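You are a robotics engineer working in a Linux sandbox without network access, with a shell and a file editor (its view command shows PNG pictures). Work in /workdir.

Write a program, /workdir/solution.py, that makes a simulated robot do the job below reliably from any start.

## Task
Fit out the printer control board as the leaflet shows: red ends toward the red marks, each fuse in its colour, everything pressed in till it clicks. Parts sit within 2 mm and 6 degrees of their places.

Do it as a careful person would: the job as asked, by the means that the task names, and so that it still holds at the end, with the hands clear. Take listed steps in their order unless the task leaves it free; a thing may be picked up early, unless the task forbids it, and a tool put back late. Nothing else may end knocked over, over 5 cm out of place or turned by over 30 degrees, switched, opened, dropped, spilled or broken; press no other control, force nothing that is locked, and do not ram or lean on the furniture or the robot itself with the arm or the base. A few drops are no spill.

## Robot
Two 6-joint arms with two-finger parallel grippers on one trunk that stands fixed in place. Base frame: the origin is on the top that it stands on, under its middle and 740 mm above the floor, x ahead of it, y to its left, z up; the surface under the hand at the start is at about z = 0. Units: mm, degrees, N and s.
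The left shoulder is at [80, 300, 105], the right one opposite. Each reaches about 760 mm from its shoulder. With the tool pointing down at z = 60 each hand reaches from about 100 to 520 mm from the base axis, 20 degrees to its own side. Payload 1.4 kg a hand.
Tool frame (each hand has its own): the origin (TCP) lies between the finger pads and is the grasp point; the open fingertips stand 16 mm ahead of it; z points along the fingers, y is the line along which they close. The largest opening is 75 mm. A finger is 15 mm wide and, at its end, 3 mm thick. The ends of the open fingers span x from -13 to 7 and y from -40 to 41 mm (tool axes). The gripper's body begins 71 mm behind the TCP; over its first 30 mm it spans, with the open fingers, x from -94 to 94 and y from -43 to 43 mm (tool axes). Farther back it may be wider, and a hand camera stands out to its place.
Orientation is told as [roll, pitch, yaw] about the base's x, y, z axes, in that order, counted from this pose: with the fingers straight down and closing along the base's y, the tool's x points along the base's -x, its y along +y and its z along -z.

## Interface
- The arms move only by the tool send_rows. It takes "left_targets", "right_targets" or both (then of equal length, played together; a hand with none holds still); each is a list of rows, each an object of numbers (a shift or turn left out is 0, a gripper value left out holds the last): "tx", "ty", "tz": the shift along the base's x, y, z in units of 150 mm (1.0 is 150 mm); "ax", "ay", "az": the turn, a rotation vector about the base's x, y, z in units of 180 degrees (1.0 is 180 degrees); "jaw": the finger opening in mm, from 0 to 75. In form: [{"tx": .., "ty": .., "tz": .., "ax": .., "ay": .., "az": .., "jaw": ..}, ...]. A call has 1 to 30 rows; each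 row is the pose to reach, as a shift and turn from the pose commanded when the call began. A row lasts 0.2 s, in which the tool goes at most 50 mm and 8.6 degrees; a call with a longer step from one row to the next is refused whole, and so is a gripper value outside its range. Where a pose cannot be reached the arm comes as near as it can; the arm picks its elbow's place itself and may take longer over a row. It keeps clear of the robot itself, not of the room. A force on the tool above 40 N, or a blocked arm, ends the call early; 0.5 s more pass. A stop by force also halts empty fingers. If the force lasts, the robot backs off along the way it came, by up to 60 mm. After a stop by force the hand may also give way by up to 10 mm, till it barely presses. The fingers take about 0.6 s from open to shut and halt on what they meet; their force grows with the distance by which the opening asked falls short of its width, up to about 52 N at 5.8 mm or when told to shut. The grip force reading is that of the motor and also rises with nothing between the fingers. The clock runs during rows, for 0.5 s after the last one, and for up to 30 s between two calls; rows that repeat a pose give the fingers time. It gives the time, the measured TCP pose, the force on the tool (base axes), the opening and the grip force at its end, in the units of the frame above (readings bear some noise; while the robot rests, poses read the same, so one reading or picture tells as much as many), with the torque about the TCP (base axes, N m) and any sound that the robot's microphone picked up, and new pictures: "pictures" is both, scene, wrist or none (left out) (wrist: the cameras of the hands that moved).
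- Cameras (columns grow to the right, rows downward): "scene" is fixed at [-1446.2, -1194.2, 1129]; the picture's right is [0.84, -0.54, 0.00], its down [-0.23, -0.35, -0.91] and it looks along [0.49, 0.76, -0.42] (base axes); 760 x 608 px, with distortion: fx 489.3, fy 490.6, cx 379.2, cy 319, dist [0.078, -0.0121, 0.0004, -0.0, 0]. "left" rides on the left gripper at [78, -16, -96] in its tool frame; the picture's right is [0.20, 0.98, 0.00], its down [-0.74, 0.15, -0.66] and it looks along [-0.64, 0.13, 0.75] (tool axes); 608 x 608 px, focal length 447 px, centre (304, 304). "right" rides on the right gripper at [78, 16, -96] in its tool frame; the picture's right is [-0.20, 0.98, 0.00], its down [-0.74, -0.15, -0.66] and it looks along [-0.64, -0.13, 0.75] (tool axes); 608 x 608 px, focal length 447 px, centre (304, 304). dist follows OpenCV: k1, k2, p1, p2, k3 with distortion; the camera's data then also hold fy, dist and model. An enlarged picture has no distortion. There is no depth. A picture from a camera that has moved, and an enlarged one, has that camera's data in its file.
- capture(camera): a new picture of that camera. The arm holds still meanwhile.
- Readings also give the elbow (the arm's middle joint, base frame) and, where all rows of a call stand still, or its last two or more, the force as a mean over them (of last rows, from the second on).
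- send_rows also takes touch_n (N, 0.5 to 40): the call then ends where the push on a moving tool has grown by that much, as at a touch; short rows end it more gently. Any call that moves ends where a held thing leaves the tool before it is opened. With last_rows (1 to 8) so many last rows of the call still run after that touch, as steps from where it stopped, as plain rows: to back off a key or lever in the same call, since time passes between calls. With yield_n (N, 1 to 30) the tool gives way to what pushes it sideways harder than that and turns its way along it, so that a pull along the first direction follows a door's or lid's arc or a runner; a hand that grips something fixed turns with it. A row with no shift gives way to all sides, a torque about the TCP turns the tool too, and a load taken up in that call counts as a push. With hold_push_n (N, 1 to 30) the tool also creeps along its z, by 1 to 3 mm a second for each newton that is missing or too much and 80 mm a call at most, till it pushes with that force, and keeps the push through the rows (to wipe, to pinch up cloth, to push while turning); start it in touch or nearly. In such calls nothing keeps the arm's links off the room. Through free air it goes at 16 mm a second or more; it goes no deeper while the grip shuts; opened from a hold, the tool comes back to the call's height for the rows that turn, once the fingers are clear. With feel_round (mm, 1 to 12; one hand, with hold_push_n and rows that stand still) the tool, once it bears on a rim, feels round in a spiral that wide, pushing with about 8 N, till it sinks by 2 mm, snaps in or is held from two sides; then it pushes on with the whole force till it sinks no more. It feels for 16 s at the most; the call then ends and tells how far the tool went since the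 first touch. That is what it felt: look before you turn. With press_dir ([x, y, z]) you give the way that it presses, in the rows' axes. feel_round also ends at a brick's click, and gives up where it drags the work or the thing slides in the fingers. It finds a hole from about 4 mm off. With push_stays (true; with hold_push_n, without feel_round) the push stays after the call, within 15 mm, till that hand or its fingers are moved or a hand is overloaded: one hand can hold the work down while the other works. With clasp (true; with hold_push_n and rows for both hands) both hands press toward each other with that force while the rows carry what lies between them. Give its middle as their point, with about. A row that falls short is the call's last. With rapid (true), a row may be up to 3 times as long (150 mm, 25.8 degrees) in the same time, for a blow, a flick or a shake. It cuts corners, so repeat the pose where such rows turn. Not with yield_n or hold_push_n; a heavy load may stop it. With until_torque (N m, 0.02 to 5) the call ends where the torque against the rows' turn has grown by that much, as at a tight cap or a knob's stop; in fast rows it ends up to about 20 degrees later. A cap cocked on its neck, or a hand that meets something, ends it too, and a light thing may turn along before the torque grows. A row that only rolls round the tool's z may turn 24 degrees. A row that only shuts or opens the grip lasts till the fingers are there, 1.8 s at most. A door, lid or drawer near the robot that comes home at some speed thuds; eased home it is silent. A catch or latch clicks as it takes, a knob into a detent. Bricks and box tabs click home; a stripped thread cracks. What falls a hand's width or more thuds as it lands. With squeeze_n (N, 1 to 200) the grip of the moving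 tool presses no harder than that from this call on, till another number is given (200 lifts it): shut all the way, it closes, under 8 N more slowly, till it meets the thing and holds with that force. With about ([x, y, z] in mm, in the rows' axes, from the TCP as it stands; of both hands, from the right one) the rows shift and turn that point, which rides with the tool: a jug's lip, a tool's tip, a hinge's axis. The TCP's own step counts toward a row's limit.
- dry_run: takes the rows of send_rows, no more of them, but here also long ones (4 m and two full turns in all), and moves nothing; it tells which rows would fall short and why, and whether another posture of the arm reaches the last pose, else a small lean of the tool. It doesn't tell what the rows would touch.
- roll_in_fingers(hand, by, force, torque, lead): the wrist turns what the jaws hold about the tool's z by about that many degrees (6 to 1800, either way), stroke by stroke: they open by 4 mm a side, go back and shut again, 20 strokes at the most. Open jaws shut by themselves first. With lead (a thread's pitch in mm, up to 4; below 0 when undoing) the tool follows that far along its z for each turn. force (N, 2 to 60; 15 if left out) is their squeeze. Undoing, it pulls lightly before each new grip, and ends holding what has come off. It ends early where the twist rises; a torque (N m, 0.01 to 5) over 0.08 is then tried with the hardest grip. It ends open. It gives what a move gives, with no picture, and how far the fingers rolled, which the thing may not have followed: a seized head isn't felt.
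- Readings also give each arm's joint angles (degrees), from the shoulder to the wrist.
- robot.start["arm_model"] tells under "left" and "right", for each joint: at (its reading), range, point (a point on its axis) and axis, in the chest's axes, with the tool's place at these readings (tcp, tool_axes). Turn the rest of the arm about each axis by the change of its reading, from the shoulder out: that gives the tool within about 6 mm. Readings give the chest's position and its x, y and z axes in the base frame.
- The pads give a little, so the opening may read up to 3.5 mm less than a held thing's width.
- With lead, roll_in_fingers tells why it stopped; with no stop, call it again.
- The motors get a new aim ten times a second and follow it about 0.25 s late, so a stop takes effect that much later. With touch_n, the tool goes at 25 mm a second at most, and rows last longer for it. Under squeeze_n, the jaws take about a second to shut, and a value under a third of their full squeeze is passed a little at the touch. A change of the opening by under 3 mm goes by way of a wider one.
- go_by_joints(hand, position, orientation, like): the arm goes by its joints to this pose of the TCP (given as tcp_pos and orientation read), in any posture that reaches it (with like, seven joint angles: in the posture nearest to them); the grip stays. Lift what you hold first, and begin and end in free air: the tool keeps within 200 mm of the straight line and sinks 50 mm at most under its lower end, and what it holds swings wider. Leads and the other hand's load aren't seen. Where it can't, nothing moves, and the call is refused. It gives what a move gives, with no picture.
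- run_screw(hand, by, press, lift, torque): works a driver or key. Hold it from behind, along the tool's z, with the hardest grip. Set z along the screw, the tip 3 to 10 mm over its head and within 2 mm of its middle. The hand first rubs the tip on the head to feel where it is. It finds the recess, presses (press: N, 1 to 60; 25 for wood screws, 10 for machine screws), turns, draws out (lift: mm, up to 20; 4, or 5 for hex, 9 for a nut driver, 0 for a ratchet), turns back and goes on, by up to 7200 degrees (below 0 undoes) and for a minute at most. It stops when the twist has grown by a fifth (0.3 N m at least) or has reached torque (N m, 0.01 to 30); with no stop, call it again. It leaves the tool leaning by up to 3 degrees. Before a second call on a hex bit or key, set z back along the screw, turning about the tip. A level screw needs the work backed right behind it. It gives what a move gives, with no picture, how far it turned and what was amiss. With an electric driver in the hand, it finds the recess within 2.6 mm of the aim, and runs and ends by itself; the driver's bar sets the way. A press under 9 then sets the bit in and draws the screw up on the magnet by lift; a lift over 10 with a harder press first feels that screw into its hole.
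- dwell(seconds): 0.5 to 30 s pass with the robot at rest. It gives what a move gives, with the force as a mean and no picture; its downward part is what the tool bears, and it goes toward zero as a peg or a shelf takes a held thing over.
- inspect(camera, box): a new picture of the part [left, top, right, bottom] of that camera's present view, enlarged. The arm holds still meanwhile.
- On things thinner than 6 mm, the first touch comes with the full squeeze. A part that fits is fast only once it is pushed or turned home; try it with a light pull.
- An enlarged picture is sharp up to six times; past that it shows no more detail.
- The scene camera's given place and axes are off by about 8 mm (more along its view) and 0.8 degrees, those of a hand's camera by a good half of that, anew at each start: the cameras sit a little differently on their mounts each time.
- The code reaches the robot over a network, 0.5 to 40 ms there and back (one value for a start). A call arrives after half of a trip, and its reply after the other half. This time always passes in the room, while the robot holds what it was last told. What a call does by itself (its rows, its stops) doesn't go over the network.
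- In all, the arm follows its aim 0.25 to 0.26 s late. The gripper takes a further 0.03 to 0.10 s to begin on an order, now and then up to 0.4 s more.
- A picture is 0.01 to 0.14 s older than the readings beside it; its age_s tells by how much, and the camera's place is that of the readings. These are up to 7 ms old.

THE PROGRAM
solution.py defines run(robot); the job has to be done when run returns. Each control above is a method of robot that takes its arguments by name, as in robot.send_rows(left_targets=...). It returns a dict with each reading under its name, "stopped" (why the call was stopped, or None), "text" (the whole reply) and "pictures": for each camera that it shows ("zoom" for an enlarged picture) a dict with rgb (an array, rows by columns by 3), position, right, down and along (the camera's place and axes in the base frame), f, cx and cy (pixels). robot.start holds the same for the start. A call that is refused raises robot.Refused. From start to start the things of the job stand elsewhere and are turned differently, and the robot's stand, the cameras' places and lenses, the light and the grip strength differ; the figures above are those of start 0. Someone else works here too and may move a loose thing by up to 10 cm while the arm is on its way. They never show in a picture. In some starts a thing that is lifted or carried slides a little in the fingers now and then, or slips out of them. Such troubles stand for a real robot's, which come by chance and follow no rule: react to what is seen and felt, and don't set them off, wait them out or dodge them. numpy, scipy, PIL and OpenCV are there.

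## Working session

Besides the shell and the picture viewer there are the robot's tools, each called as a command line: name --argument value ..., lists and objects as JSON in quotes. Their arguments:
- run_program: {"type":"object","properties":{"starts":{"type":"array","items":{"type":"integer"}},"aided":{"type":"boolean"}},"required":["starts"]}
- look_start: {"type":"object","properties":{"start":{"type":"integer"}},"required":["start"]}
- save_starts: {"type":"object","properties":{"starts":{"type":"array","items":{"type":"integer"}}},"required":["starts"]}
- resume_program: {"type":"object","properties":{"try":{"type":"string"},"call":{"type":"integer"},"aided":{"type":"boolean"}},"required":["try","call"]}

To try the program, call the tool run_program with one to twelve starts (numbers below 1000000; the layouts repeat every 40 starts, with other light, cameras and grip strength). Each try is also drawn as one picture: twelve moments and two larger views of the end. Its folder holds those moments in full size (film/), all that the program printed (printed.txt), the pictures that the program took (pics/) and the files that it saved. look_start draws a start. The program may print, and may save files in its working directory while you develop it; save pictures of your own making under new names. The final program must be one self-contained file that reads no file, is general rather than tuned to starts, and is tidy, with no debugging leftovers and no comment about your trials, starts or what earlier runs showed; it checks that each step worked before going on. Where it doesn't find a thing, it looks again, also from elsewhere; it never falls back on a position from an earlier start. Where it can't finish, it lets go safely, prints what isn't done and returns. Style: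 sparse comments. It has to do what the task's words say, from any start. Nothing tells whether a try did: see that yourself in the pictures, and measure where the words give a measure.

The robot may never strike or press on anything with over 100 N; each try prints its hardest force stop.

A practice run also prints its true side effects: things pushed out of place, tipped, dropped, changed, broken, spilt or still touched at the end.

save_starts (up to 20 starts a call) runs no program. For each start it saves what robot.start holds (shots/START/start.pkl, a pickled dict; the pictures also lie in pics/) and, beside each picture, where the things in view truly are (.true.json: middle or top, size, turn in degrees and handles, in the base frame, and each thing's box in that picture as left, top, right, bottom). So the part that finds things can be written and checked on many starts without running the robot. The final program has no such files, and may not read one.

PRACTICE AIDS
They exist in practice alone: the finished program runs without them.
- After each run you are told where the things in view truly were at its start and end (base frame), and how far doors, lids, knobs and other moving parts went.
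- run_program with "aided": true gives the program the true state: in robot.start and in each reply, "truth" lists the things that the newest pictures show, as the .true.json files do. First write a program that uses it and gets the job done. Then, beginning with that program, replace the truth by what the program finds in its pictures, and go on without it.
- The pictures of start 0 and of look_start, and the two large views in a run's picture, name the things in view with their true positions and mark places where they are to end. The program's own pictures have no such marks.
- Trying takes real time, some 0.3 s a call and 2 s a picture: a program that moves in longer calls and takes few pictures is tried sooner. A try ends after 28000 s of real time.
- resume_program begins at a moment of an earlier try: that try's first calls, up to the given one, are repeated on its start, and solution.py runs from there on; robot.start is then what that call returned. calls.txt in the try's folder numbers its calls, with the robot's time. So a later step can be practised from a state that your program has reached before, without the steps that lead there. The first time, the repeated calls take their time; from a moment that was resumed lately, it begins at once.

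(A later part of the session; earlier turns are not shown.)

```bash
cd /workdir && cat src/g_grip.py src/h_world.py src/c_parts.py
```

```text
# ---------------------------------------------------------------- clearances and grips
# A solid is six outward planes. Spheres are rows of x, y, z and radius.

def block(low, high):
    return np.c_[np.vstack([np.eye(3), -np.eye(3)]), np.r_[-np.array(high, float), low]]


def blocks(boxes, T=np.eye(4), spare=0.0):
    """The solids of posed boxes, with some mm to spare at their sides."""
    more = np.array([spare, spare, 0]) @ np.abs(T[:3, :3])
    return [block(b[:3] - b[3:6] - more, b[:3] + b[3:6] + more) @ inv(T) for b in np.array(boxes, float)]


def distances(points, solids):
    planes = np.array(solids, np.float32).transpose(1, 0, 2).reshape(-1, 4)
    d = planes[:, :3] @ points.reshape(-1, 3).T.astype(np.float32) + planes[:, 3:]
    return d.reshape(6, len(solids), -1).max(0)


def clearance(spheres, solids, enough=40.0):
    """For each set of spheres, its least distance from the solids."""
    solids, least = np.array(solids), []
    for part in np.array_split(spheres, len(spheres) // 24 + 1):
        low, high = part[..., :3].min((0, 1), initial=1e4), part[..., :3].max((0, 1), initial=-1e4)
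        nearest = solids[..., :3] @ (low + high) / 2 + solids[..., 3] - np.abs(solids[..., :3]) @ (high - low) / 2
        near = nearest.max(1) < enough + spheres[..., 3].max(initial=0)
        if len(part) and near.any():
            least += list((distances(part[..., :3], solids[near]).min(0).reshape(len(part), -1) - part[..., 3]).min(1))
        else:
            least += [enough] * len(part)
    return np.minimum(least, enough)


def hand_cover():
    """Spheres over the shut hand, each with the side to which it opens."""
    rows = []
    for z in (16, 14.5, 10, 5, -1, -8, -16, -25, -35, -45, -54, -62):
        x0, x1, inner, outer = (np.interp(-z, -FINGER[:, 0], FINGER[:, k]) for k in range(1, 5))
        places = [(x, outer) for x in np.linspace(x0, x1, int((x1 - x0) / (9 - 0.17 * z)) + 2)]
        rows += [[x, s * y, z, 0.05 * (16 - z), s] for s in SIDES for x, y in places + [(x0, inner), (x1, inner)]]
    rows += [[x, y, -88, 22, 0] for x in (-78, -44, -10) for y in (-36, -12, 12, 36)]
    rows += [[82, s * 14, -104, 28, 0] for s in SIDES] + [[40, 0, -118, 26, 0]]
    return np.array(rows + [[-44, 0, z, 40, 0] for z in (-125, -165)])


COVER = hand_cover()


def hand_spheres(T, opening, load=np.zeros((0, 5))):
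    """The spheres of the hand and its load, for tool poses with their openings."""
    cover = np.vstack([COVER, load])
    local = cover[:, :3] + (np.ones(len(T)) * opening)[:, None, None] / 2 * cover[:, 4:] * Y
    points = local @ T[:, :3, :3].transpose(0, 2, 1) + T[:, None, :3, 3]
    return np.concatenate([points, np.broadcast_to(cover[:, 3:4], points.shape[:2] + (1,))], 2)


def link_spheres(places):
    """The spheres of wrist and forearm, for rows of joint places."""
    points = np.array([[0, 0, 0, 1], [0, 0, 1, 0], [0, 0.25, 0.75, 0], [0, 0.5, 0.5, 0]]) @ places
    return np.concatenate([points, np.full(points.shape[:2] + (1,), 45.0)], 2)


def hand_solids(T, least, most):
    """The room that a hand takes while its opening lies between two values."""
    solids = [block((-97, -55, -102), (10, 55, -64)), block((30, -38, -130), (108, 38, -80)),
              block((-80, -36, -215), (30, 36, -100))]
    for s, (a, b) in itertools.product(SIDES, zip(FINGER, FINGER[1:])):
        planes = [[0, 0, 1, -a[0]], [0, 0, -1, b[0]]]
        for k, normal, sign, base in ((1, -X, -1, 0), (2, X, 1, 0), (3, -s * Y, -1, least / 2), (4, s * Y, 1, most / 2)):
            slope = sign * (b[k] - a[k]) / (b[0] - a[0])
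            planes.append(np.r_[normal - slope * Z, slope * a[0] - sign * (a[k] + base)] / np.hypot(1, slope))
        solids.append(np.array(planes))
    return [solid @ inv(T) for solid in solids]


def grips_at(tip, way, across):
    """Tool poses that close along an axis with the fingertips reaching a point, at various leans."""
    corners = np.array([[x, 0, z] for z, x0, x1, _, _ in FINGER[:2] for x in (x0, x1)])
    for lean, s in itertools.product((0, 12, -12, 24, -24, 36, -36, 46, -46), SIDES):
        R = rot(lean * across) @ frame(np.cross(s * across, way), s * across, way)
        depth = corners @ R.T @ way
        weight = np.exp(depth / 2.5)
        lead = R @ (weight @ corners / weight.sum())
        yield lean, pose(R, tip - lead - way * (depth.max() - lead @ way))


class Kind:
    """A kind of part: its shape, its seats on the board, and the grips that hold it.

    A site is: where the fingertips reach, the way they point, the axis and the width they close
    on, how much it is disliked, and whether it is so shallow that the tips go down to the table."""

    def __init__(self, name, boxes, colour, seats, lift, depth, symmetric, rests, sites):
        self.name, self.colour, self.depth, self.symmetric, self.rests = name, colour, depth, symmetric, rests
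        self.boxes = [b for b in boxes if b[6] != GOLD]
        self.large = max(b[3] for b in boxes) > 50
        self.shape = shape = Shape(boxes, 2.0 if self.large else 0.7)
        self.reaches = (9, 6, 4, 3, 2, 1.2) if self.large else (2.5, 2, 1.5, 1, 0.6)
        self.bounds = [(*shape.centre, *(shape.high - shape.low) / 2)]
        self.seats = [pose(p=(x, y, PCB + lift)) for x, y in seats]
        self.turns = [np.eye(4), pose(rot(180 * Z))][:1 + symmetric]
        rows = [(G, width, dislike + (lean / 30) ** 2 * (1.2 if shallow else 0.4), shallow)
                for tip, way, across, width, dislike, shallow in sites
                for lean, G in grips_at(np.array(tip, float), way, across)]
        grips, widths, costs, shallow = map(np.array, zip(*rows))
        ok = clearance(hand_spheres(grips, widths) * [1, 1, 1, 0], blocks(self.boxes)) > -0.3
        self.grips, self.widths, self.costs, self.shallow = grips[ok], widths[ok], costs[ok], shallow[ok]

    def alike(self, g):
        """Which grips are much like one of them."""
        return (self.widths == self.widths[g]) & (self.grips[:, :3, 2] @ self.grips[g, :3, 2] > 0.95)

    def passing(self, grip, width):
        """How awkward it is to pass the part from a grip to each grip of the other hand."""
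        cost = np.full(len(self.grips), np.inf)
        some = self.grips[:, :3, 2] @ grip[:3, 2] < 0.45
        grips, widths, giver = self.grips[some], self.widths[some], hand_solids(grip, width, width + 6)
        room = np.minimum(*(clearance(hand_spheres(grips, widths + more), giver) for more in (0, 9)))
        cost[some] = np.where(room > 1.0, 2 * ramp(room, 4, 1) + self.costs[some], np.inf)
        return cost

    @cached_property
    def passes(self):
        return np.array([self.passing(grip, width) for grip, width in zip(self.grips, self.widths)])


def both(*sites):
    """Sites together with their images under a half turn about z."""
    half = np.array([-1, -1, 1])
    return list(sites) + [(tip * half, way * half, *rest) for tip, way, *rest in sites]


def make_kinds():
    driver = [((0, -1, 12), -Z, X, 10.3, 0, False), ((0, -1, 15.5), -Z, X, 10.3, 0.7, False),
              ((0, -1, 16.4), -Z, Y, 14, 1.5, False), ((0, 0, 7.4), -Z, Y, 20.6, 2.5, False),
              ((0, 0, 13), Z, Y, 20.6, 1, False), ((0, 0, 11), Z, X, 15.5, 1, False)]
    driver += both(((-2, 0, 8), -X, Y, 20.6, 0.5, False), ((-1, 0, 12.5), -X, Y, 20.6, 1, False),
                   ((0, -2, 7), -Y, X, 15.5, 1, False),
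                   ((-2, 0, 11), -X, Z, 22, 4, False), ((0, -2, 11), -Y, Z, 22, 4, False))
    fuse = [((0, 0, 11.5), -Z, X, 5, 0, False), ((0, 0, 14.5), -Z, X, 5, 0.7, False),
            ((0, 0, 11.5), -Z, Y, 19.1, 1, False), ((0, 0, 12), Z, Y, 19.1, 1, False), ((0, 0, 12), Z, X, 5, 1, False)]
    fuse += both(((-1, 0, 7), -X, Y, 19.1, 0, True), ((-1, 0, 12), -X, Y, 19.1, 0.3, True),
                 ((0, 0, 6), -Y, X, 5, 1, False), ((0, 0, 12), -Y, X, 5, 1, False), ((-1, 0, 9.5), -X, Z, 19, 4, True))
    terminal = [((0, 0, z), -Z, axis, width, cost + (z > 15) / 2, False)
                for z in (13, 17) for axis, width, cost in ((Y, 13.1, 0), (X, 20.3, 0.3))]
    terminal += [((0, 0, 15), Z, Y, 13.1, 1, False), ((0, 0, 15), Z, X, 20.3, 1, False)]
    terminal += both(((0, -2, 9), -Y, X, 20.3, 0.5, False), ((-2, 0, 9), -X, Y, 13.1, 0.5, False),
                     ((0, -2, 11.5), -Y, Z, 23.1, 3, False), ((-2, 0, 11.5), -X, Z, 23.1, 3, False))
    module = [((0, -2, 10.8), -Z, X, 13.2, 0.5, False), ((0, -2, 10.8), -Z, Y, 18, 0.7, False),
              ((0, 0, 6.9), -Z, X, 22.6, 0.3, False), ((0, 0, 6.9), -Z, Y, 27, 0.5, False),
              ((0, 0, 12), Z, X, 22.6, 1, False), ((0, 0, 12), Z, Y, 27, 1, False)]
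    module += both(((0, 0, 7), -X, Y, 27, 1, False), ((0, 0, 7), -Y, X, 22.6, 1, False),
                   ((0, 0, 7.3), -X, Z, 14.6, 4, False), ((0, 0, 7.3), -Y, Z, 14.6, 4, False))
    bridge = [((0, 0, 20), -Z, Y, 44, 0, False)]
    bridge += both(((70, 0, 42), Z, Y, 44, 3, False), ((74, 0, 32), -Y, Z, 4, 3, False), ((-74, 0, 32), -Y, Z, 4, 3, False))
    return [Kind("stepper driver", driver_boxes(), BLUE, [(k * 33, 22) for k in range(-2, 3)], 2.5, 6, False,
                 [-Z, X, -X], driver),
            Kind("blue fuse", fuse_boxes(BLUE), BLUE, [(-46, -27)], 2, 6.5, True, [X, -X], fuse),
            Kind("red fuse", fuse_boxes(RED), RED, [(-78, -27)], 2, 6.5, True, [X, -X], fuse),
            Kind("terminal block", terminal_boxes(), GREEN, [(-8, -30), (31, -30)], 0.5, 8, True, [-Z, Y, -Y], terminal),
            Kind("wireless module", module_boxes(), RED, [(74, -26)], 2.5, 6, False, [-Z], module),
            Kind("fan bridge", bridge_boxes(), TEAL, [(0, 22)], 0, 12, True, [-Z], bridge)]


# ---------------------------------------------------------------- what stands on the bench

TRAY_FLOOR = 6.0
TRUNK = [block((-55, -50, 0), (52, 50, 50)), block((-120, -36, 0), (36, 36, 700))] + [
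    block((15, 300 * s - 45, 0), (105, 300 * s + 45, 150)) for s in SIDES]


class Thing:
    """A loose part. Its kind and pose are None till it has been seen from close by."""

    def __init__(self, point, colours):
        self.point, self.colours, self.kind, self.sight = point, set(colours), None, None

    def seen(self, kind, sight):
        self.kind, self.sight, self.point = kind, sight, apply(sight.T, kind.shape.centre)

    def solids(self):
        if self.kind:
            return blocks(self.kind.boxes if self.kind.large else self.kind.bounds, self.sight.T, 2.5)
        x, y, _ = self.point
        reach, height = (100, 55) if TEAL in self.colours else (15, 30)
        return [block((x - reach, y - reach, 0), (x + reach, y + reach, height))]


class World:
    def __init__(self):
        self.board, self.leaflet, self.trays, self.things = None, None, [], []
        self.seated, self.shape = [], BOARD

    def free_seats(self, kind):
        taken = [T[:3, 3] for other, T in self.seated if other is kind]
        return [seat for seat in kind.seats if all(np.linalg.norm(seat[:3, 3] - p) > 1 for p in taken)]

    def set_seated(self, seated):
        """Note which parts sit on the board; they become part of its shape."""
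        self.seated = seated
        self.shape = Shape(board_boxes() + [(*apply(T, b[:3]), *b[3:]) for kind, T in seated for b in kind.boxes], 1.5)

    def floor(self, point):
        inside = any((np.abs(apply(inv(T), point)[:2]) < [110, 145]).all() for T in self.trays)
        if (np.abs(apply(inv(self.board), point)[:2]) < [105, 55]).all():
            return PCB + 4
        return TRAY_FLOOR * inside

    def stand(self):
        """The leaflet on its stand."""
        wedge = block((-5, -218, 0), (300, 218, 275))
        wedge[5] = [-np.sin(LEAN), 0, np.cos(LEAN), -6]
        return wedge @ inv(self.leaflet)

    def solids(self, without=None):
        """Everything in the way. Beyond the things of the job the bench is taken to be cluttered."""
        places = [T[:3, 3] + s * 145 * Y for T in self.trays for s in SIDES] + [t.point for t in self.things if t.kind]
        ys = [p[1] for p in places] + [-300, 300]
        solids = [block((-999, -1500, -99), (1500, 1500, 0)), self.stand(),
                  block((self.leaflet[0, 3] + 190, -1500, 0), (1500, 1500, 999)),
                  block((-999, max(ys) + 95, 0), (999, 1500, 60)), block((-999, -1500, 0), (999, min(ys) - 95, 80))]
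        solids += TRUNK + blocks([box(NONE, (76, 204, 4), 0, 60, 300 * s) for s in SIDES])
        for T in self.trays:
            rims = [box(PINK, (4, 290, 13), 0, s * 108) for s in SIDES] + [box(PINK, (220, 4, 13), 0, y=s * 143) for s in SIDES]
            nests = [box(PINK, (24, w, 11), 0, -50, 100 - 50 * k) for k, w in enumerate((8, 8, 14, 14, 26))]
            if T[1, 3] > max(other[1, 3] for other in self.trays) - 1 and T[1, 3] > 0:
                nests = [box(PINK, (24, 24, 11), 0, 45 - 90 * (k % 2), 90 - 45 * k) for k in range(5)]
            solids += blocks([box(PINK, (220, 290, TRAY_FLOOR), 0)], T) + blocks(rims + nests, T, 1.5)
        solids += blocks([box(NONE, (215, 115, PCB - 1), 0)], self.board, 2.5)
        solids += blocks([b for b in board_boxes() if b[5] > 0.5], self.board)
        for kind, T in self.seated:
            solids += blocks(kind.boxes if kind.large else kind.bounds, self.board @ T)
        return solids + [solid for thing in self.things if thing is not without for solid in thing.solids()]

    def known(self):
        """The large shapes with their poses."""
        return [(self.shape, self.board)] + [(t.kind.shape, t.sight.T) for t in self.things if t.kind and t.kind.large]

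    def note(self, pics):
        """Add the coloured patches in pictures that are no known thing."""
        groups = []
        for pic in pics:
            patches = list(loose_patches(pic, self.known()))
            patches += [(point, {TEAL}) for _, area, point in blobs(pic, coloured(pic, TEAL), 30)
                        if area > 700 and self.floor(point) < PCB]
            for point, colours in patches:
                ray = point + np.linspace(0, 0.6, 12)[:, None] * (pic.T[:3, 3] - point)
                if point[0] < 40 or distances(ray, [self.stand()]).min() < 2:
                    continue
                near = [g for g in groups if (TEAL in g[0][1]) == (TEAL in colours)
                        and np.linalg.norm(g[0][0] - point) < (200 if TEAL in colours else 24)]
                if near:
                    near[0].append((point, colours))
                else:
                    groups.append([(point, colours)])
            pic.trim()
        for group in groups:
            thing = Thing(np.mean([p for p, _ in group], 0), set.union(*(c for _, c in group)))
            reach = 100 if TEAL in thing.colours else 20
            if not any((TEAL in t.colours) == (TEAL in thing.colours) and np.linalg.norm((t.point - thing.point)[:2]) < reach
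                       for t in self.things):
                self.things.append(thing)


# ---------------------------------------------------------------- the board and its parts
# A part's origin lies under the middle of its pins, its red end toward +y. The board's lies on the table.

PCB = 39.6
LEAN = np.radians(63)  # of the leaflet
SIDES = (-1, 1)


def pins(x, z0=0.0, height=6.0):
    return [box(GOLD, (0.6, 0.6, height), z0, s * x, (k - 3.5) * 2.54) for s in SIDES for k in range(8)]


def driver_boxes():
    return ([box(PALE, (15.3, 17.0, 1.6), 8.4, y=-1.65), box(RED, (15.5, 3.5, 1.8), 8.3, y=8.6, bevel=0.1),
             box(RED, (9.0, 3.6, 5.4), 10.0, y=8.6, bevel=0.4), box(BLUE, (10.3, 14.0, 3.2), 10.0, y=-1.0, bevel=0.1)]
            + [box(BLUE, (0.95, 14.0, 8.8), 13.2, k * 2.34, -1.0, 0.15) for k in range(-2, 3)]
            + [box(DARK, (2.4, 20.2, 2.4), 6.0, s * 6.35) for s in SIDES] + pins(6.35))


def fuse_boxes(colour):
    return ([box(colour, (5.0, 19.1, 2.0), 17.0, bevel=0.4), box(colour, (3.9, 18.9, 10.5), 6.5, bevel=0.5)]
            + [box(PALE, (0.8, 5.15, 6.5), 0.0, y=s * 4.65) for s in SIDES])


def terminal_boxes():
    return ([box(GREEN, (20.3, 13.0, 15.0), 8.0, bevel=0.6), box(GREEN, (19.7, 7.6, 8.0), 0.0, bevel=0.3)]
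            + [box(DARK, (3.2, 0.1, 4.0), 12.0, (k - 1.5) * 5.08, s * 6.52) for k in range(4) for s in SIDES]
            + [box(PALE, (3.1, 3.1, 0.1), 23.0, (k - 1.5) * 5.08) for k in range(4)])


def module_boxes():
    return ([box(DARK, (22.4, 23.4, 1.6), 8.4, y=-1.7), box(RED, (22.6, 3.5, 1.8), 8.3, y=11.75),
             box(PALE, (13.2, 18.0, 4.6), 10.0, y=-2.0, bevel=0.5)]
            + [box(DARK, (2.5, 20.3, 2.4), 6.0, s * 9.0) for s in SIDES] + pins(9.0))


def bridge_boxes():
    return ([box(TEAL, (206, 44, 4), 30, bevel=0.2)]
            + [box(TEAL, (14, 44, 30), 0, s * 96, bevel=0.2) for s in SIDES]
            + [box(DARK, (40, 40, 10), 34, s * 40, bevel=1.5) for s in SIDES])


def board_boxes():
    boxes = [box(GREEN, (210, 104, 1.6), PCB - 1.6), box(DARK, (14, 14, 1.6), PCB, 11, -7),
             box(RED, (8.1, 22.1, 8.5), PCB, -78, -27, 0.2), box(BLUE, (8.1, 22.1, 8.5), PCB, -46, -27, 0.2)]
    for x, y, half, mark, ahead in [(k * 33, 22, 6.35, 18, 16.5) for k in range(-2, 3)] + [(74, -26, 9, 22, 18.6)]:
        boxes += [box(DARK, (5.2, 23.2, 8.5), PCB, x + s * half, y, 0.1) for s in SIDES]
        boxes += [box(RED, (mark, 5.6, 0.1), PCB, x, y + ahead)]
    boxes += [box(GREEN, (24.5, 12.5, 8.5), PCB, x, -30, 0.2) for x in (-8, 31)]
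    boxes += [box(GOLD, (6, 6, 13), PCB, s * 96, 22, 2.9) for s in SIDES]
    return boxes + [box(NONE, (6, 6, 7), PCB, (k - 1.5) * 33, 45) for k in range(4)]
```

```bash
cd /workdir && cat src/i_plan.py src/a_geom.py
```

```text
# ---------------------------------------------------------------- planning

PARK = np.array([-35.0, -25, 100, 80, 90, 0])
LEANS = np.array([rot(lean * rot(way * Z) @ X) @ rot(yaw * Z) @ DOWN for lean in (0, 14, 28, 42)
                  for way in range(0, 360, 45 if lean else 360) for yaw in range(0, 360, 15)])


def raised(T, height):
    return shifted(T, height * Z)


def eased(arm, T):
    """The pose, leant toward or away from the arm's base as little as it takes to be in reach."""
    axis = np.cross(unit(T[:3, 3] - arm.base), Z)
    options = np.array([turned(T, rot(axis * lean), T[:3, 3]) for lean in sorted(range(-30, 50, 2), key=abs)])
    return options[np.minimum(arm.solve(options)[1], 2).argmax()]


def body(arm):
    """The solids of an arm as it stands."""
    T, places = links(arm.side, arm.angles + arm.offsets)
    solids = hand_solids(T, arm.opening, arm.opening)
    for a, b in zip(places, places[1:]):
        solids.append(block((-45, -45, -45), (45, 45, np.linalg.norm(b - a) + 45)) @ inv(pose(turn_onto(Z, b - a), a)))
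    return solids


def room(arm, q, solids, opening):
    """The clearance of an arm and what it holds, for rows of joint readings."""
    T, places = links(arm.side, q + arm.offsets)
    load = np.zeros((0, 5))
    if arm.held:
        shape = arm.held.kind.shape
        grid = itertools.product(*(np.linspace(a, b, int((b - a) / 25) + 2) for a, b in zip(shape.low, shape.high)))
        load = np.array([[*apply(arm.held.T, p), 0, 0] for p in grid])
    return clearance(np.hstack([hand_spheres(T, opening, load), link_spheres(places)]), solids)


def detours(arm, q):
    """Postures by way of which an arm may leave another one, or come to it."""
    T = arm.tool(q)
    back = T @ pose(p=-70 * Z)
    options = [arm.solve(eased(arm, P)) for P in (raised(T, 50), raised(T, 110), back, raised(back, 80))]
    return [np.r_[np.clip(q[0], -60, 25), PARK[1:5], q[5]]] + [k for k, margin in options if margin > 0]


def find_way(arm, goal, solids, opening):
    """The stops on a clear way by the joints to a goal."""
    ends = np.array([arm.angles, goal])
    tips, free = arm.tool(ends)[:, :3, 3], room(arm, ends, solids, opening)

    def lack(a, b):
        q = np.linspace(a, b, int(np.abs(b - a).max() / 3) + 2)
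        away = np.linalg.norm(arm.tool(q)[:, None, :3, 3] - tips, axis=2)
        wanted = np.minimum((free + 0.15 * away).min(1), 20) - 1.5
        return max((wanted - room(arm, q, solids, opening)).max(), -arm.margin(q).min(), 0)

    knots = np.vstack([ends] + [detours(arm, q) for q in ends])
    cost, checked = 30 + np.abs(knots[:, None] - knots).max(2), set()
    while True:
        before, way = dijkstra(cost, indices=0, return_predecessors=True)[1], [1]
        while way[0]:
            way.insert(0, before[way[0]])
        fresh = set(zip(way, way[1:])) - checked
        if not fresh:
            log("way", way, [lack(*knots[[i, j]]) for i, j in zip(way, way[1:])]) if sum(cost[i, j] - 30 - np.abs(knots[i] - knots[j]).max() for i, j in zip(way, way[1:])) > 300 else 0  #dbg
            return knots[way[1:]]
        for i, j in fresh:
            cost[i, j] += 100 * lack(knots[i], knots[j])
        checked |= fresh


def viewpoints(arm, point, distance, solids, spare=20):
    """Joint readings from which the camera has a clear view of a point, and the ways in which it then looks."""
    T = pose(LEANS, point - LEANS @ apply(arm.mount, distance * unit(np.array([0, -0.28, 1]))))
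    q, margin = arm.solve(T)
    eyes = (T @ arm.mount)[:, :3, 3]
    ok = (margin > 5) & (q[:, 1] > -50) & (q[:, 2] < 145) & (eyes[:, 2] - point[2] > 0.7 * distance)
    q, eyes = q[ok], eyes[ok]
    line = point + np.linspace(30 / distance, 1, 12)[:, None] * (eyes - point)[:, None]
    screens = np.array(solids)[distances(point, solids)[:, 0] > 0]
    ok = (room(arm, q, solids, 75) > spare) & (clearance(np.dstack([line, np.full(line.shape[:2], 6)]), screens) > 0)
    return q[ok], unit(point - eyes[ok])


def strain(arm, T, opening, stroke, solids, slack=0.0):
    """The cost of tool poses that are entered by a stroke from above; infinite if out of reach or blocked."""
    cost = np.full(len(T), np.inf)
    k = np.flatnonzero((T[:, 2, 2] < -0.6) & (np.abs(T[:, 2, 1]) < 0.65))
    q, margin = arm.solve(T[k])
    margin = np.minimum(margin, arm.solve(raised(T[k], stroke))[1])
    ok = margin > 1.5
    k, q, margin = k[ok], q[ok], margin[ok]
    hand = hand_spheres(raised(T, np.reshape(slack, (-1, 1)))[k], opening[k])
    spheres = np.hstack([hand, link_spheres(links(arm.side, q)[1])])
    free = clearance(spheres, solids, 5)
    cramped = 5 * ramp(clearance(spheres[:, spheres[0, :, 3] > 10] if len(k) else spheres, TRUNK, 24), 24, 10)
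    cramped += 3 * ramp(q[:, 2], 138, 152) + ramp(margin, 10, 1.5) + ramp(free, 2.5, 0)
    cost[k] = np.where(free > 0, cramped + 3 * T[k, 2, 1] ** 2, np.inf)
    return cost


def screened(arm, T, point, solids):
    """For tool poses, whether something close to a point hides it from the camera."""
    ways = unit((T @ arm.mount)[:, :3, 3] - point)
    line = point + ways[:, None] * np.arange(8, 45, 4)[:, None]
    return clearance(np.dstack([line, np.zeros(line.shape[:2])]), solids, 1) < 0


def picking(arms, kind, T, solids):
    """The cost of taking a part up, by arm and grip."""
    tools, point = T @ kind.grips, apply(T, kind.shape.centre)
    return np.array([strain(arm, tools, kind.widths + 8, 14, solids, 2.5 * kind.shallow) + kind.costs
                     + 2.5 * screened(arm, tools, point, solids) for arm in arms])


def dragging(arms, thing, solids):
    """How to drag a part to where it can be gripped: arm, tool pose, opening and shift; or None.

    A flat part is dragged under the shut fingertips, any other one between them at whatever angle."""
    kind, point = thing.kind, thing.point
    corners = apply(thing.sight.T, kind.shape.corners).reshape(-1, 3)
    low, high = corners[:, 2].min(), corners[:, 2].max()
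    if high - low < 9:
        tip = apply(thing.sight.T, [0, 0, 11.5]) + 2 * Z
        opening, dislike = np.zeros(len(LEANS)), 8 * (1 + LEANS[:, 2, 2])
    else:
        tip = point + (high - 9 - point[2]) * Z
        body = corners[corners[:, 2] > tip[2] - 5]
        opening = 2 * np.abs((body - tip) @ LEANS[:, :, 1].T).max(0) + 8
        dislike = 20 * LEANS[:, 2, 1] ** 2 + opening / 8
    T = pose(LEANS, tip - 16 * LEANS[:, :, 2])
    start = np.array([strain(arm, T, opening, 14, solids, 2) + dislike + 2.5 * screened(arm, T, point, solids)
                      for arm in arms])
    outline, options = np.c_[corners[:, :2], np.full(len(corners), low + 5)], []
    for shift in (rot(way * Z) @ X * far for way in range(0, 360, 20) for far in (24, 50)):
        swept = np.vstack([outline + unit(shift) * far for far in np.arange(12, np.linalg.norm(shift) + 5, 4)])
        if distances(swept, solids).min() > 0:
            cost = picking(arms, kind, shifted(thing.sight.T, shift), solids).min() + np.linalg.norm(shift) / 40
            for a, arm in enumerate(arms):
                k = np.argsort(start[a])[:30]
                total = cost + start[a, k] + strain(arm, shifted(T[k], shift), opening[k], 14, solids, 2)
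                options.append((total.min(), arm, T[k[total.argmin()]], opening[k[total.argmin()]], shift))
    best = min(options, key=lambda option: option[0], default=[np.inf])
    return best[1:] if np.isfinite(best[0]) else None


def free_spots(world, solids):
    """Clear places on the mat or in a tray, those between the arms first."""
    points = np.array([[x, y, world.floor(np.array([x, y, 0.0]))] for x in range(140, 460, 20) for y in range(-340, 341, 20)])
    points = points[points[:, 2] < PCB]
    ring = np.array([[r * np.cos(a), r * np.sin(a), 4] for r in (8, 20) for a in np.radians(range(0, 360, 30))])
    flat = distances(points[:, None] + ring, solids).min(0).reshape(len(points), -1).min(1) > 2
    points = points[flat]
    merit = np.minimum(distances(points + 45 * Z, solids).min(0), 45) - 0.05 * np.hypot(points[:, 0] - 280, points[:, 1])
    spots = []
    for point in points[np.argsort(-merit)]:
        if len(spots) < 12 and all(np.linalg.norm(point - other) > 75 for other in spots):
            spots.append(point)
    return spots


class Routes:
    """For each arm and grip of a part, the cost of getting it seated and the next step on that way.

    The steps are to seat it, to pass it to the other hand, or to put it down for a new grip. A part
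    that is in the hand adds its true grip, last in the row."""

    def __init__(self, world, arms, kind, solids, held=None):
        self.world, self.arms, self.kind, self.solids, self.held = world, arms, kind, solids, held
        self.grips, self.widths, self.costs, self.shallow = kind.grips, kind.widths, kind.costs, kind.shallow
        if held:
            self.grips, self.widths = np.vstack([kind.grips, [inv(held.T)]]), np.r_[kind.widths, kind.widths[held.grip]]
            self.costs, self.shallow = np.r_[kind.costs, kind.costs[held.grip]], np.r_[kind.shallow, kind.shallow[held.grip]]
        self.value = np.full((2, len(self.grips)), np.inf)
        self.steps = np.empty(self.value.shape, object)
        unsteady = 12 * self.shallow + 6 * (self.grips[:, 2, 2] > -0.77)
        for seat in (seat @ turn for seat in world.free_seats(kind) for turn in kind.turns):
            cost = [strain(arm, world.board @ seat @ self.grips, self.widths + 5, kind.depth + 5, solids) for arm in arms]
            self.offer(cost + self.costs + unsteady, lambda a, g: ("seat", seat))

    def offer(self, cost, step):
        for a, g in zip(*np.nonzero(cost < self.value)):
            self.value[a, g], self.steps[a, g] = cost[a, g], step(a, g)

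    @cached_property
    def stations(self):
        """Poses in which the part could be put down, and the cost of each arm and grip there."""
        kind, places, costs = self.kind, [], []
        for spot in free_spots(self.world, self.solids):
            T = np.array([resting(kind.shape, down, yaw, spot[2], spot) for down in kind.rests for yaw in range(0, 360, 30)])
            if kind.large:
                line = np.c_[np.linspace(-90, 90, 10), np.zeros(10), np.full(10, 32)]
                T = T[clearance(np.array([np.c_[apply(P, line), np.full(10, 30)] for P in T]), self.solids) > 0]
            tools, n = (T[:, None] @ self.grips).reshape(-1, 4, 4), len(T)
            cost = [strain(arm, tools, np.tile(self.widths + 8, n), 14, self.solids, 2.5 * np.tile(self.shallow, n))
                    for arm in self.arms]
            places += list(T)
            costs.append(np.reshape(cost, (2, n, len(self.grips))))
        places = np.reshape(places, (-1, 4, 4))
        return places, np.concatenate(costs, 1) + (places[:, 2, 2] < 0.9)[:, None]

    def by_table(self):
        places, costs = self.stations
        if len(places):
            again = (costs + (self.costs + self.value)[:, None])[..., :len(self.kind.grips)].min((0, 2))
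            total = costs + again[:, None] + 4
            self.offer(total.min(1), lambda a, g: ("put", places[total[a, :, g].argmin()]))

    def by_hand(self):
        passes = self.kind.passes
        if self.held:
            passes = np.vstack([passes, self.kind.passing(self.grips[-1], self.widths[-1])])
        total = passes + self.value[::-1, None, :passes.shape[1]] + 6
        self.offer(total.min(2), lambda a, g: ("pass", total[a, g].argmin()))

    def best(self, start):
        """The index of the cheapest whole way, given the costs of starting by arm and grip; or None."""
        for widen, enough in ((self.by_table, 4.5), (self.by_hand, 6.5), (self.by_table, 10), (self.by_hand, 12)):
            if (start + self.value).min() < enough:
                break
            widen()
        total = start + self.value
        return np.unravel_index(total.argmin(), total.shape) if np.isfinite(total.min()) else None


def lodging(world, arm, solids):
    """A pose in which the part in a hand can be let go, however it then falls; or None."""
    shape, options = arm.held.kind.shape, []
    for spot in free_spots(world, solids):
        T = pose(LEANS, spot) @ arm.held.T
        T = shifted(T, (spot - T[:, :3, :3] @ shape.centre - T[:, :3, 3]) * [1, 1, 0])
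        T = raised(T, spot[2] - (shape.corners.reshape(-1, 3) @ T[:, 2, :3].T + T[:, 2, 3]).min(0)[:, None])
        tools = T @ inv(arm.held.T)
        cost = strain(arm, tools, np.full(len(T), arm.opening + 9), 14, solids, 3) - 3 * np.abs(T[:, 2, :3]).max(1)
        k = np.argsort(cost)[:40]
        cost = cost[k] + 9 * (room(arm, arm.solve(raised(tools[k], 3))[0], solids, arm.opening) < 0)
        options.append((cost.min(), T[k[cost.argmin()]]))
    cost, T = min(options, key=lambda option: option[0], default=(np.inf, None))
    return T if np.isfinite(cost) else None


def meeting(world, giver, given, taker, taken, solids):
    """A pose of a part in the air at which two arms can both hold it by their grips; or None."""
    rng = np.random.default_rng(0)
    F = pose(Rotation.random(40000, rng).as_matrix(), rng.uniform([200, -200, 80], [420, 200, 240], (40000, 3)))
    F = F[((F @ given)[:, 2, 2] < 0.3) & ((F @ taken)[:, 2, 2] < 0.3)]
    hands, back = ((giver, given), (taker, taken)), pose(p=-50 * Z)
    margin = np.min([arm.solve(F @ grip @ step)[1] for arm, grip in hands for step in (np.eye(4), back)], 0)
    over = (np.abs(apply(inv(world.board), F[:, :3, 3])[:, :2]) < [125, 75]).all(1)
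    merit = np.minimum(margin, 25) - 0.1 * F[:, 2, 3] - 8 * over
    for k in [k for k in np.argsort(-merit) if margin[k] > 4][:400]:
        q = [arm.solve(np.array([F[k] @ grip, F[k] @ grip @ back]))[0] for arm, grip in hands]
        a, b = (link_spheres(links(arm.side, angles[:1])[1])[0, :, :3] for (arm, _), angles in zip(hands, q))
        if (np.linalg.norm(a[:, None] - b, axis=2).min() > 150
                and min(room(arm, angles, solids, 35).min() for (arm, _), angles in zip(hands, q)) > 25):
            return F[k]
    return None
import itertools
import re
from collections import namedtuple
from functools import cached_property, lru_cache

import cv2
import numpy as np
from scipy.optimize import least_squares
from scipy.sparse.csgraph import dijkstra
from scipy.spatial.transform import Rotation

X, Y, Z = np.eye(3)
DOWN = np.diag([-1.0, 1.0, -1.0])


# ---------------------------------------------------------------- geometry

def unit(v):
    return v / (np.linalg.norm(v, axis=-1, keepdims=True) + 1e-12)


def rot(v):
    """Rotation matrix of a rotation vector in degrees."""
    return cv2.Rodrigues(np.radians(np.asarray(v, float)))[0]


def rotvec(R):
    return Rotation.from_matrix(R).as_rotvec(degrees=True)


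def angle(a, b):
    return float(np.degrees(np.arccos(np.clip(unit(a) @ unit(b), -1, 1))))


def turn_onto(a, b):
    axis = np.cross(a, b)
    if np.linalg.norm(axis) < 1e-6:
        axis = np.cross(a, X if abs(a[0]) < 0.9 else Y)
    return rot(unit(axis) * angle(a, b))


def pose(R=np.eye(3), p=(0, 0, 0)):
    T = np.zeros(R.shape[:-2] + (4, 4))
    T[..., :3, :3], T[..., :3, 3], T[..., 3, 3] = R, p, 1
    return T


def inv(T):
    return pose(T[:3, :3].T, -T[:3, :3].T @ T[:3, 3])


def apply(T, points):
    return np.asarray(points, float) @ T[:3, :3].T + T[:3, 3]


def shifted(T, d):
    return pose(T[..., :3, :3], T[..., :3, 3] + d)


def turned(T, R, about):
    return pose(R @ T[:3, :3], about + R @ (T[:3, 3] - about))


def gap(A, B):
    """Distance (mm) and angle (degrees) between two poses."""
    return (float(np.linalg.norm(A[:3, 3] - B[:3, 3])),
            float(np.linalg.norm(rotvec(A[:3, :3] @ B[:3, :3].T))))


def blend(A, B, s):
    return pose(rot(s * rotvec(B[:3, :3] @ A[:3, :3].T)) @ A[:3, :3], A[:3, 3] + s * (B[:3, 3] - A[:3, 3]))


def frame(x, y, z):
    u, _, vt = np.linalg.svd(np.array([x, y, z], float).T)
    return u @ vt


def heading(T):
    return float(np.degrees(np.arctan2(T[1, 0], T[0, 0])))
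```

```bash
cd /workdir && cat dev/sm.sh dev/lg.sh dev/rt.py dev/dbg.py dev/rs.py; ls runs | head; ls 031_start36 | head -20
```

```text
#!/bin/bash
# summary of the odd events in a run
for r in "$@"; do for d in /workdir/runs/$r; do echo "== $(basename $d) $(tail -1 $d/log.txt | cut -d' ' -f1-3)"; sed 's/ t[0-9]* c[0-9]*//; s/stepper driver/drv/; s/terminal block/term/; s/wireless module/mod/; s/stopped in row [0-9]* (\(.\)[a-z]* hand): /\1:/; s/the force on the tool//; s/(the readings.*//; s/changed by as.*//; s/(None None)//' $d/log.txt | grep -E 'SETBACK|DRAG|dragged| ! |way ' | grep -v 'heard: snap) *$' | cut -c1-${W:-120} | head -${N:-22}; done; done
#!/bin/bash
# lg.sh run from to [exclude]
awk -v a=$2 -v b=$3 '$1>=a && $1<=b' /workdir/runs/$1/log.txt | sed 's/stopped in row.*//; s/ t[0-9]* c[0-9]*//; s/stepper driver/drv/; s/terminal block/term/; s/wireless module/mod/' | grep -Ev "${4:-zzz}" | cut -c1-${5:-130}
from replay import *
R=Replay(glob.glob('/workdir/runs/'+sys.argv[1])[0]).R
for i in map(int,sys.argv[2:]):
    n,k,r=R[i]; h='left' if 'left_targets' in k else 'right'
    print(i,n,{a:(len(b),{x:round(y,3) for x,y in b[-1].items()}) if isinstance(b,list) and isinstance(b[0],dict) else b for a,b in k.items()},r.get(h+'_tcp_pos'),r.get(h+'_orientation'),r.get(h+'_joint angles'),r.get(h+'_ft_force'),'|',' / '.join(l for l in r['text'].split('\n') if not re.match(r'(left|right)_|clock|chest|\w+ joints allow',l))[:600])


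import pickle, time, os
np.set_printoptions(precision=1, suppress=True, linewidth=250)
CALLS = [0, 0.0]
LOGF = []
def fmt(x):
    if isinstance(x, (float, np.floating)): return '%.2f' % x
    if isinstance(x, (list, tuple)): return '(' + ' '.join(map(fmt, x)) + ')'
    return ' '.join(str(x).split())[:400]
def log(*a, show=None):
    if not LOGF: LOGF.append(open('log.txt', 'w'))
    print(CALLS[0], 't%.0f' % CALLS[1], 'c%.0f' % time.process_time(), *map(fmt, a), file=LOGF[0], flush=True)
    if show:
        pic, shape, T = show
        im = pic.rgb[..., ::-1].copy(); e = shape.edges(pic.back @ T, pic)
        if len(e[0]):
            for p in pic.pixel(apply(T, e[0])):
                cv2.circle(im, tuple((p * 16).astype(int).tolist()), 16, (0, 255, 255), -1, cv2.LINE_AA, 4)
        cv2.imwrite('o%04d_%s.jpg' % (CALLS[0], a[0]), im)
JOB = []
def snapshot(job):
    w, n = job.world, job.kinds.index
    return dict(arms=[(a.seat, a.errors, a.balance, a.held and (n(a.held.kind), a.held.grip, a.held.T)) for a in job.arms], board=w.board, leaflet=w.leaflet, trays=w.trays,
                things=[(t.point, t.colours, t.kind and n(t.kind), t.sight and tuple(t.sight)) for t in w.things], seated=[(n(k), T) for k, T in w.seated])
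def restore(job, s):
    w = job.world
    for a, (seat, errors, balance, held) in zip(job.arms, s['arms']):
        a.seat, a.balance = seat, balance; a.adjust(errors); a.held = held and Held(job.kinds[held[0]], *held[1:])
    w.board, w.leaflet, w.trays, w.things = s['board'], s['leaflet'], s['trays'], []
    for p, c, k, sight in s['things']:
        t = Thing(p, c); w.things.append(t)
        if k is not None: t.seen(job.kinds[k], Sight(*sight))
    w.set_seated([(job.kinds[k], T) for k, T in s['seated']])
class Recorder:
    def __init__(s, robot):
        s.robot, s.start = robot, robot.start
        s.f = None if type(robot).__name__ == 'Replay' else open('replies.pkl', 'wb')
        s.g = open('states.pkl', 'wb')
        s.keep('start', {}, robot.start)
    def keep(s, name, k, r):
        if s.f:
            r = dict(r); r['pictures'] = {c: {a: b for a, b in p.items() if a != 'rgb'} for c, p in (r.get('pictures') or {}).items()}
            pickle.dump((name, k, r), s.f); s.f.flush()
    def __getattr__(s, name):
        def call(**k):
            if JOB: pickle.dump((CALLS[0], snapshot(JOB[0])), s.g); s.g.flush()
            r = getattr(s.robot, name)(**k); CALLS[0] += 1; CALLS[1] = r.get('clock', CALLS[1]); s.keep(name, k, r)
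            h = [l for l in r.get('text', '').split('\n') if l.startswith('heard')] + re.findall(r'row \d+: .*degrees', r.get('text', ''))
            if h or (r.get('stopped') and 'as much as was asked' not in r['stopped']): log('  !', h, (r.get('stopped') or '')[:160])
            return r
        return call
def go_on(job):
    job.finish(); return True
# rs.py RUN call script : solution.py that resumes with the job's state; script defines trial(job)
import sys,pickle,base64,glob,os
from replay import *
M=Moment(sys.argv[1]); i=int(sys.argv[2]); st=M.S[i]; s0=M.R.R[0][2]
os.system('/workdir/dev/mk.sh '+sys.argv[3])
open('/workdir/solution.py','a').write('''
import base64, types
def run(robot):
    st, s0 = pickle.loads(base64.b64decode(%r))
    robot = Recorder(robot); now = robot.start; robot.start = s0; CALLS[0] = %d
    job = Job(robot); restore(job, st); JOB.append(job)
    for a in job.arms: a.read(now)
    trial(job)
'''%(base64.b64encode(pickle.dumps((st,s0))),i))
003_start1
004_start0
005_start0
006_start0
007_start0
008_start0
008_start1
008_start2
008_start3
009_start4ls: cannot access '031_start36': No such file or directory
```

```bash
cd /workdir && dev/lg.sh 031_start36 225 330 | cut -c1-220
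```

```text
227 aim [-0.6 -0.3 -0.6 0.1 -0.3 -0.2]
228 pushed 10 0  5.14 [-0.8 -0.8] [-5.1 2.4 -1.6]
231 hold drv 17.40 [-3. -0.3 6.8 0.3 9.3 -0.3] 0.36
231 board [-1.6 0.3 1. 0. -0. 0.2] 0.93
235 aim [ 0.2 -0.1 -0.6 0.1 0.3 -0. ]
236 pushed 18 1.30  1.54 [ 0.1 -1. ] [ 2.7 -2.6 14.1]
237 harder 18  -4.62 [-2.1 1.6 24.2]
238 ! () 
238 harder 30  -1.64 [-0.3 3.1 12.8]
241 hold drv 17.40 [ 0.2 -0.1 0.2 0.4 2.1 -0.4] 0.46
241 board [ 1.3 -0.2 -0.5 -0. 0. -0.1] 0.93
244 aim [ 1. 0.1 -0.3 -0.1 -0.3 0. ]
245 pushed 18 -1.30  -0.44 [-2.3 -3.4] [ 3.3 -2.5 9.6]
246 harder 18  -5.29 [ 0.5 4.8 26.2]
247 ! () 
247 harder 30  -1.38 [-1.3 3.7 12.1]
250 hold drv 17.40 [ 0.9 -0. -0.9 0.3 -0.8 -0.1] 0.42
250 board [ 0.5 0.5 0.3 -0. -0.1 -0. ] 0.92
254 aim [-2.7 0.4 0.4 0.1 -0.4 0.1]
255 pushed 25 2.40  4.35 [-0.1 1.3] [ 2.8 1.8 17.7]
258 hold drv 17.40 [ 0.4 0. -0.5 -0. -0.4 0. ] 0.38
258 board [-0.7 -0.5 -1. -0.1 0.1 -0. ] 0.93
262 aim [ 1.8 -0.4 1.1 0.1 -0.2 0.1]
263 pushed 25 -2.40  3.25 [-2.1 -1.5] [ 1. 5.7 24.2]
264 ! (heard: snap) 
264 harder 18 click 1.89 [-3.3 3.8 3.9]
269 board [-1.3 -0.3 1.4 -0.2 -0.4 0.4] 0.97
269 confirm [ 0. -0.1 0.2 -0.6 0.3 1.4] 0.65
269 PICK drv [419.5 498.8 7.7] left 132 20.60 1.26 [-0. 0.4 -0.9]
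271 follow drv [ 2. -3. 1.2 -0.1 -0.8 0. ] 0.55 0.06
271 SETBACK the drv is no longer where it was (None None)
273 board [-2.3 3.2 2.4 0.1 -0.4 0.2] 0.75
277 candidates (([420. 499.] {2}) ([194. 699.] {3}))
279 identified [193.9 699.2 12. ] None
281 recognise [416.9 505.2 10. ] (drv 0.79)
281 identified [418.7 500.5 7.8] (drv [1. 0. 0.] -90.08 0.79)
281 PICK drv [418.7 500.5 7.8] left 131 20.60 2.26 [ 0. -0.2 -1. ]
283 follow drv [ 0.6 -2.6 -1.9 -0.2 0.1 0.1] 0.78 0.72
285 follow drv [ 0.5 1. -1.2 -0. 0.2 -0.2] 0.92 0.73
288 follow drv [-0.1 -0.3 0.2 -0. 0. -0.1] 0.91 0.72
288 down [-2.1 0.8 -7. ] 
288 SETBACK the fingers didn't get round the part (
292 board [-2.8 -1.2 -0. 0.5 -0.1 0.3] 0.93
292 DRAG drv [417.1 497.4 8.7] left [ 0. 0. -1.] 28.93 [22.6 8.2 0. ]
295 follow drv [ 0.1 -1.2 1.9 0.2 -1.3 0.4] 0.64 0.47
297 follow drv [-0.2 0.3 0.5 -0.1 -0.1 0.1] 0.64 0.28
299 down [-0.5 0.7 1.9] None
303 dragged [22.9 9.5 0.6] 28.50 [-3.4 -2.9 -0.2]
305 candidates (([438. 508.] {2}))
307 recognise [436.8 520.2 8.6] (drv 0.90)
307 identified [437.6 512.4 7.5] (drv [ 1. -0. -0.2] 92.95 0.90)
307 PICK drv [437.6 512.4 7.5] left 115 20.60 0.76 [-0. 0.2 -1. ]
309 follow drv [ 1.4 -0.2 -2.6 -0.2 0.1 -0.3] 0.92 0.66
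311 follow drv [-0.7 -0.3 1.7 0.2 -0.4 -0.1] 0.93 0.67
314 follow drv [ 0. 0. -0.4 -0. -0.2 0. ] 0.91 0.68
314 down [ 0.4 -0.8 0.9] None
315 grasp drv 19.40 20.60 [-0.4 -1. 1.9 0.3 0.1 -0.1]
318 hold drv 19.40 [ 0.5 0.3 0. -0.1 -0.6 0.9] 0.96
318 STEP pass left 7.81 2
321 hold drv 19.40 [-0. 0. 0.1 -0. -0.1 0.1] 0.97
322 follow drv [ 4.1 1.9 -0.2 0.2 -0.4 -0.9] 0.56 0.22
324 SETBACK the other hand didn't get the drv (None None)
328 board [ 2.7 -2.2 -1.2 -0.5 0. 0.2] 0.95
329 hold drv 19.40 [ 0.1 0. 0.1 -0.1 0.8 0.1] 0.92
329 STEP pass left 7.79 2
```

```bash
cd /workdir && dev/lg.sh 031_start36 190 228 | cut -c1-200; ls runs/031_start36 | grep -E '^o0(2[0-6])' | tr '\n' ' '; cat dev/mont.py
```

```text
190 ! (heard: snap) 
190 pushed 10 0 click 0.52 [-0.1 -0. ] [-4.8 3.1 -1.7]
195 board [ 0.4 -0.8 0.8 -0.1 0. -0.1] 0.94
195 confirm [ 0.1 -0.4 0.6 0.8 -0.1 0.3] 0.77
195 PICK drv [456.6 260.3 17.7] left 36 14.00 1.51 [ 0.1 0. -1. ]
197 follow drv [ 1.6 1.3 -1.1 0.1 -0.2 -0.3] 0.95 0.73
199 follow drv [-0.3 -0.1 -0.4 -0.1 0.1 0.1] 0.97 0.71
203 follow drv [-0.8 0.5 -0.1 0. 0. 0. ] 0.98 0.70
203 down [ 1. -0.1 0.7] None
204 grasp drv 17.40 14.00 [ 1.5 -0.8 0.6 0.1 0.2 -0.1]
207 hold drv 17.40 [-2.8 -1.7 3.5 2.5 3.3 -1.2] 0.93
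207 STEP seat left 1.51 [33. 22. 42.1]
209 hold drv 17.40 [ 0.2 1.9 -0.3 -2.2 0.2 0.6] 0.57
210 board [ 3.4 -0.7 -0.5 0.4 -0.9 -0.5] 0.92
213 hold drv 17.40 [-0. -0.3 -0. 0.5 -0.8 -0.2] 0.33
213 board [-0.1 0.3 0.7 -0.1 0. -0. ] 0.95
217 aim [ 0.1 -0.4 1. -0.1 0.3 0.1]
218 pushed 10 0  0.54 [-1.9 -2.5] [-0.7 0.3 2.7]
219 harder 18  0.27 [-6.1 3.6 0.2]
220 harder 30  -3.15 [ 0.9 3.1 23.3]
223 hold drv 17.40 [ 0.2 -0.3 -0.3 0.5 -0.1 -0.2] 0.37
223 board [-0.7 0.1 -1.2 -0.1 0.2 0. ] 0.92
227 aim [-0.6 -0.3 -0.6 0.1 -0.3 -0.2]
228 pushed 10 0  5.14 [-0.8 -0.8] [-5.1 2.4 -1.6]
o0203_follow.jpg o0207_hold.jpg o0209_hold.jpg o0210_board.jpg o0213_board.jpg o0213_hold.jpg o0223_board.jpg o0223_hold.jpg o0231_board.jpg o0231_hold.jpg o0241_board.jpg o0241_hold.jpg o0250_board.jpg o0250_hold.jpg o0258_board.jpg o0258_hold.jpg o0269_board.jpg o0269_confirm.jpg import sys, cv2, numpy as np
def mont(files,out,cols=3,size=None,flip=False):
    ims=[cv2.imread(f) if isinstance(f,str) else f for f in files]
    if size: ims=[cv2.resize(i,(size,int(size*i.shape[0]/i.shape[1])),interpolation=cv2.INTER_AREA) for i in ims]
    if flip: ims=[i[::-1,::-1].copy() for i in ims]
    h=max(i.shape[0] for i in ims); w=max(i.shape[1] for i in ims)
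    rows=(len(ims)+cols-1)//cols
    M=np.zeros((rows*h,cols*w,3),np.uint8)
    for k,i in enumerate(ims):
        r,c=divmod(k,cols); M[r*h:r*h+i.shape[0],c*w:c*w+i.shape[1]]=i
        if isinstance(files[k],str): cv2.putText(M,files[k].split('/')[-1][:-4],(c*w+3,r*h+14),0,0.45,(0,255,255),1)
    cv2.imwrite(out,M)
if __name__=='__main__':
    a=sys.argv[1:]
    mont(a[4:],a[0],int(a[1]),int(a[2]),a[3]=='1')
```

```bash
cd /workdir && d=runs/031_start36; python3 dev/mont.py /tmp/m.png 3 480 1 $d/o0203_follow.jpg $d/o0207_hold.jpg $d/o0209_hold.jpg $d/o0213_hold.jpg $d/o0241_hold.jpg $d/o0269_confirm.jpg
```

```text
(no output)
```

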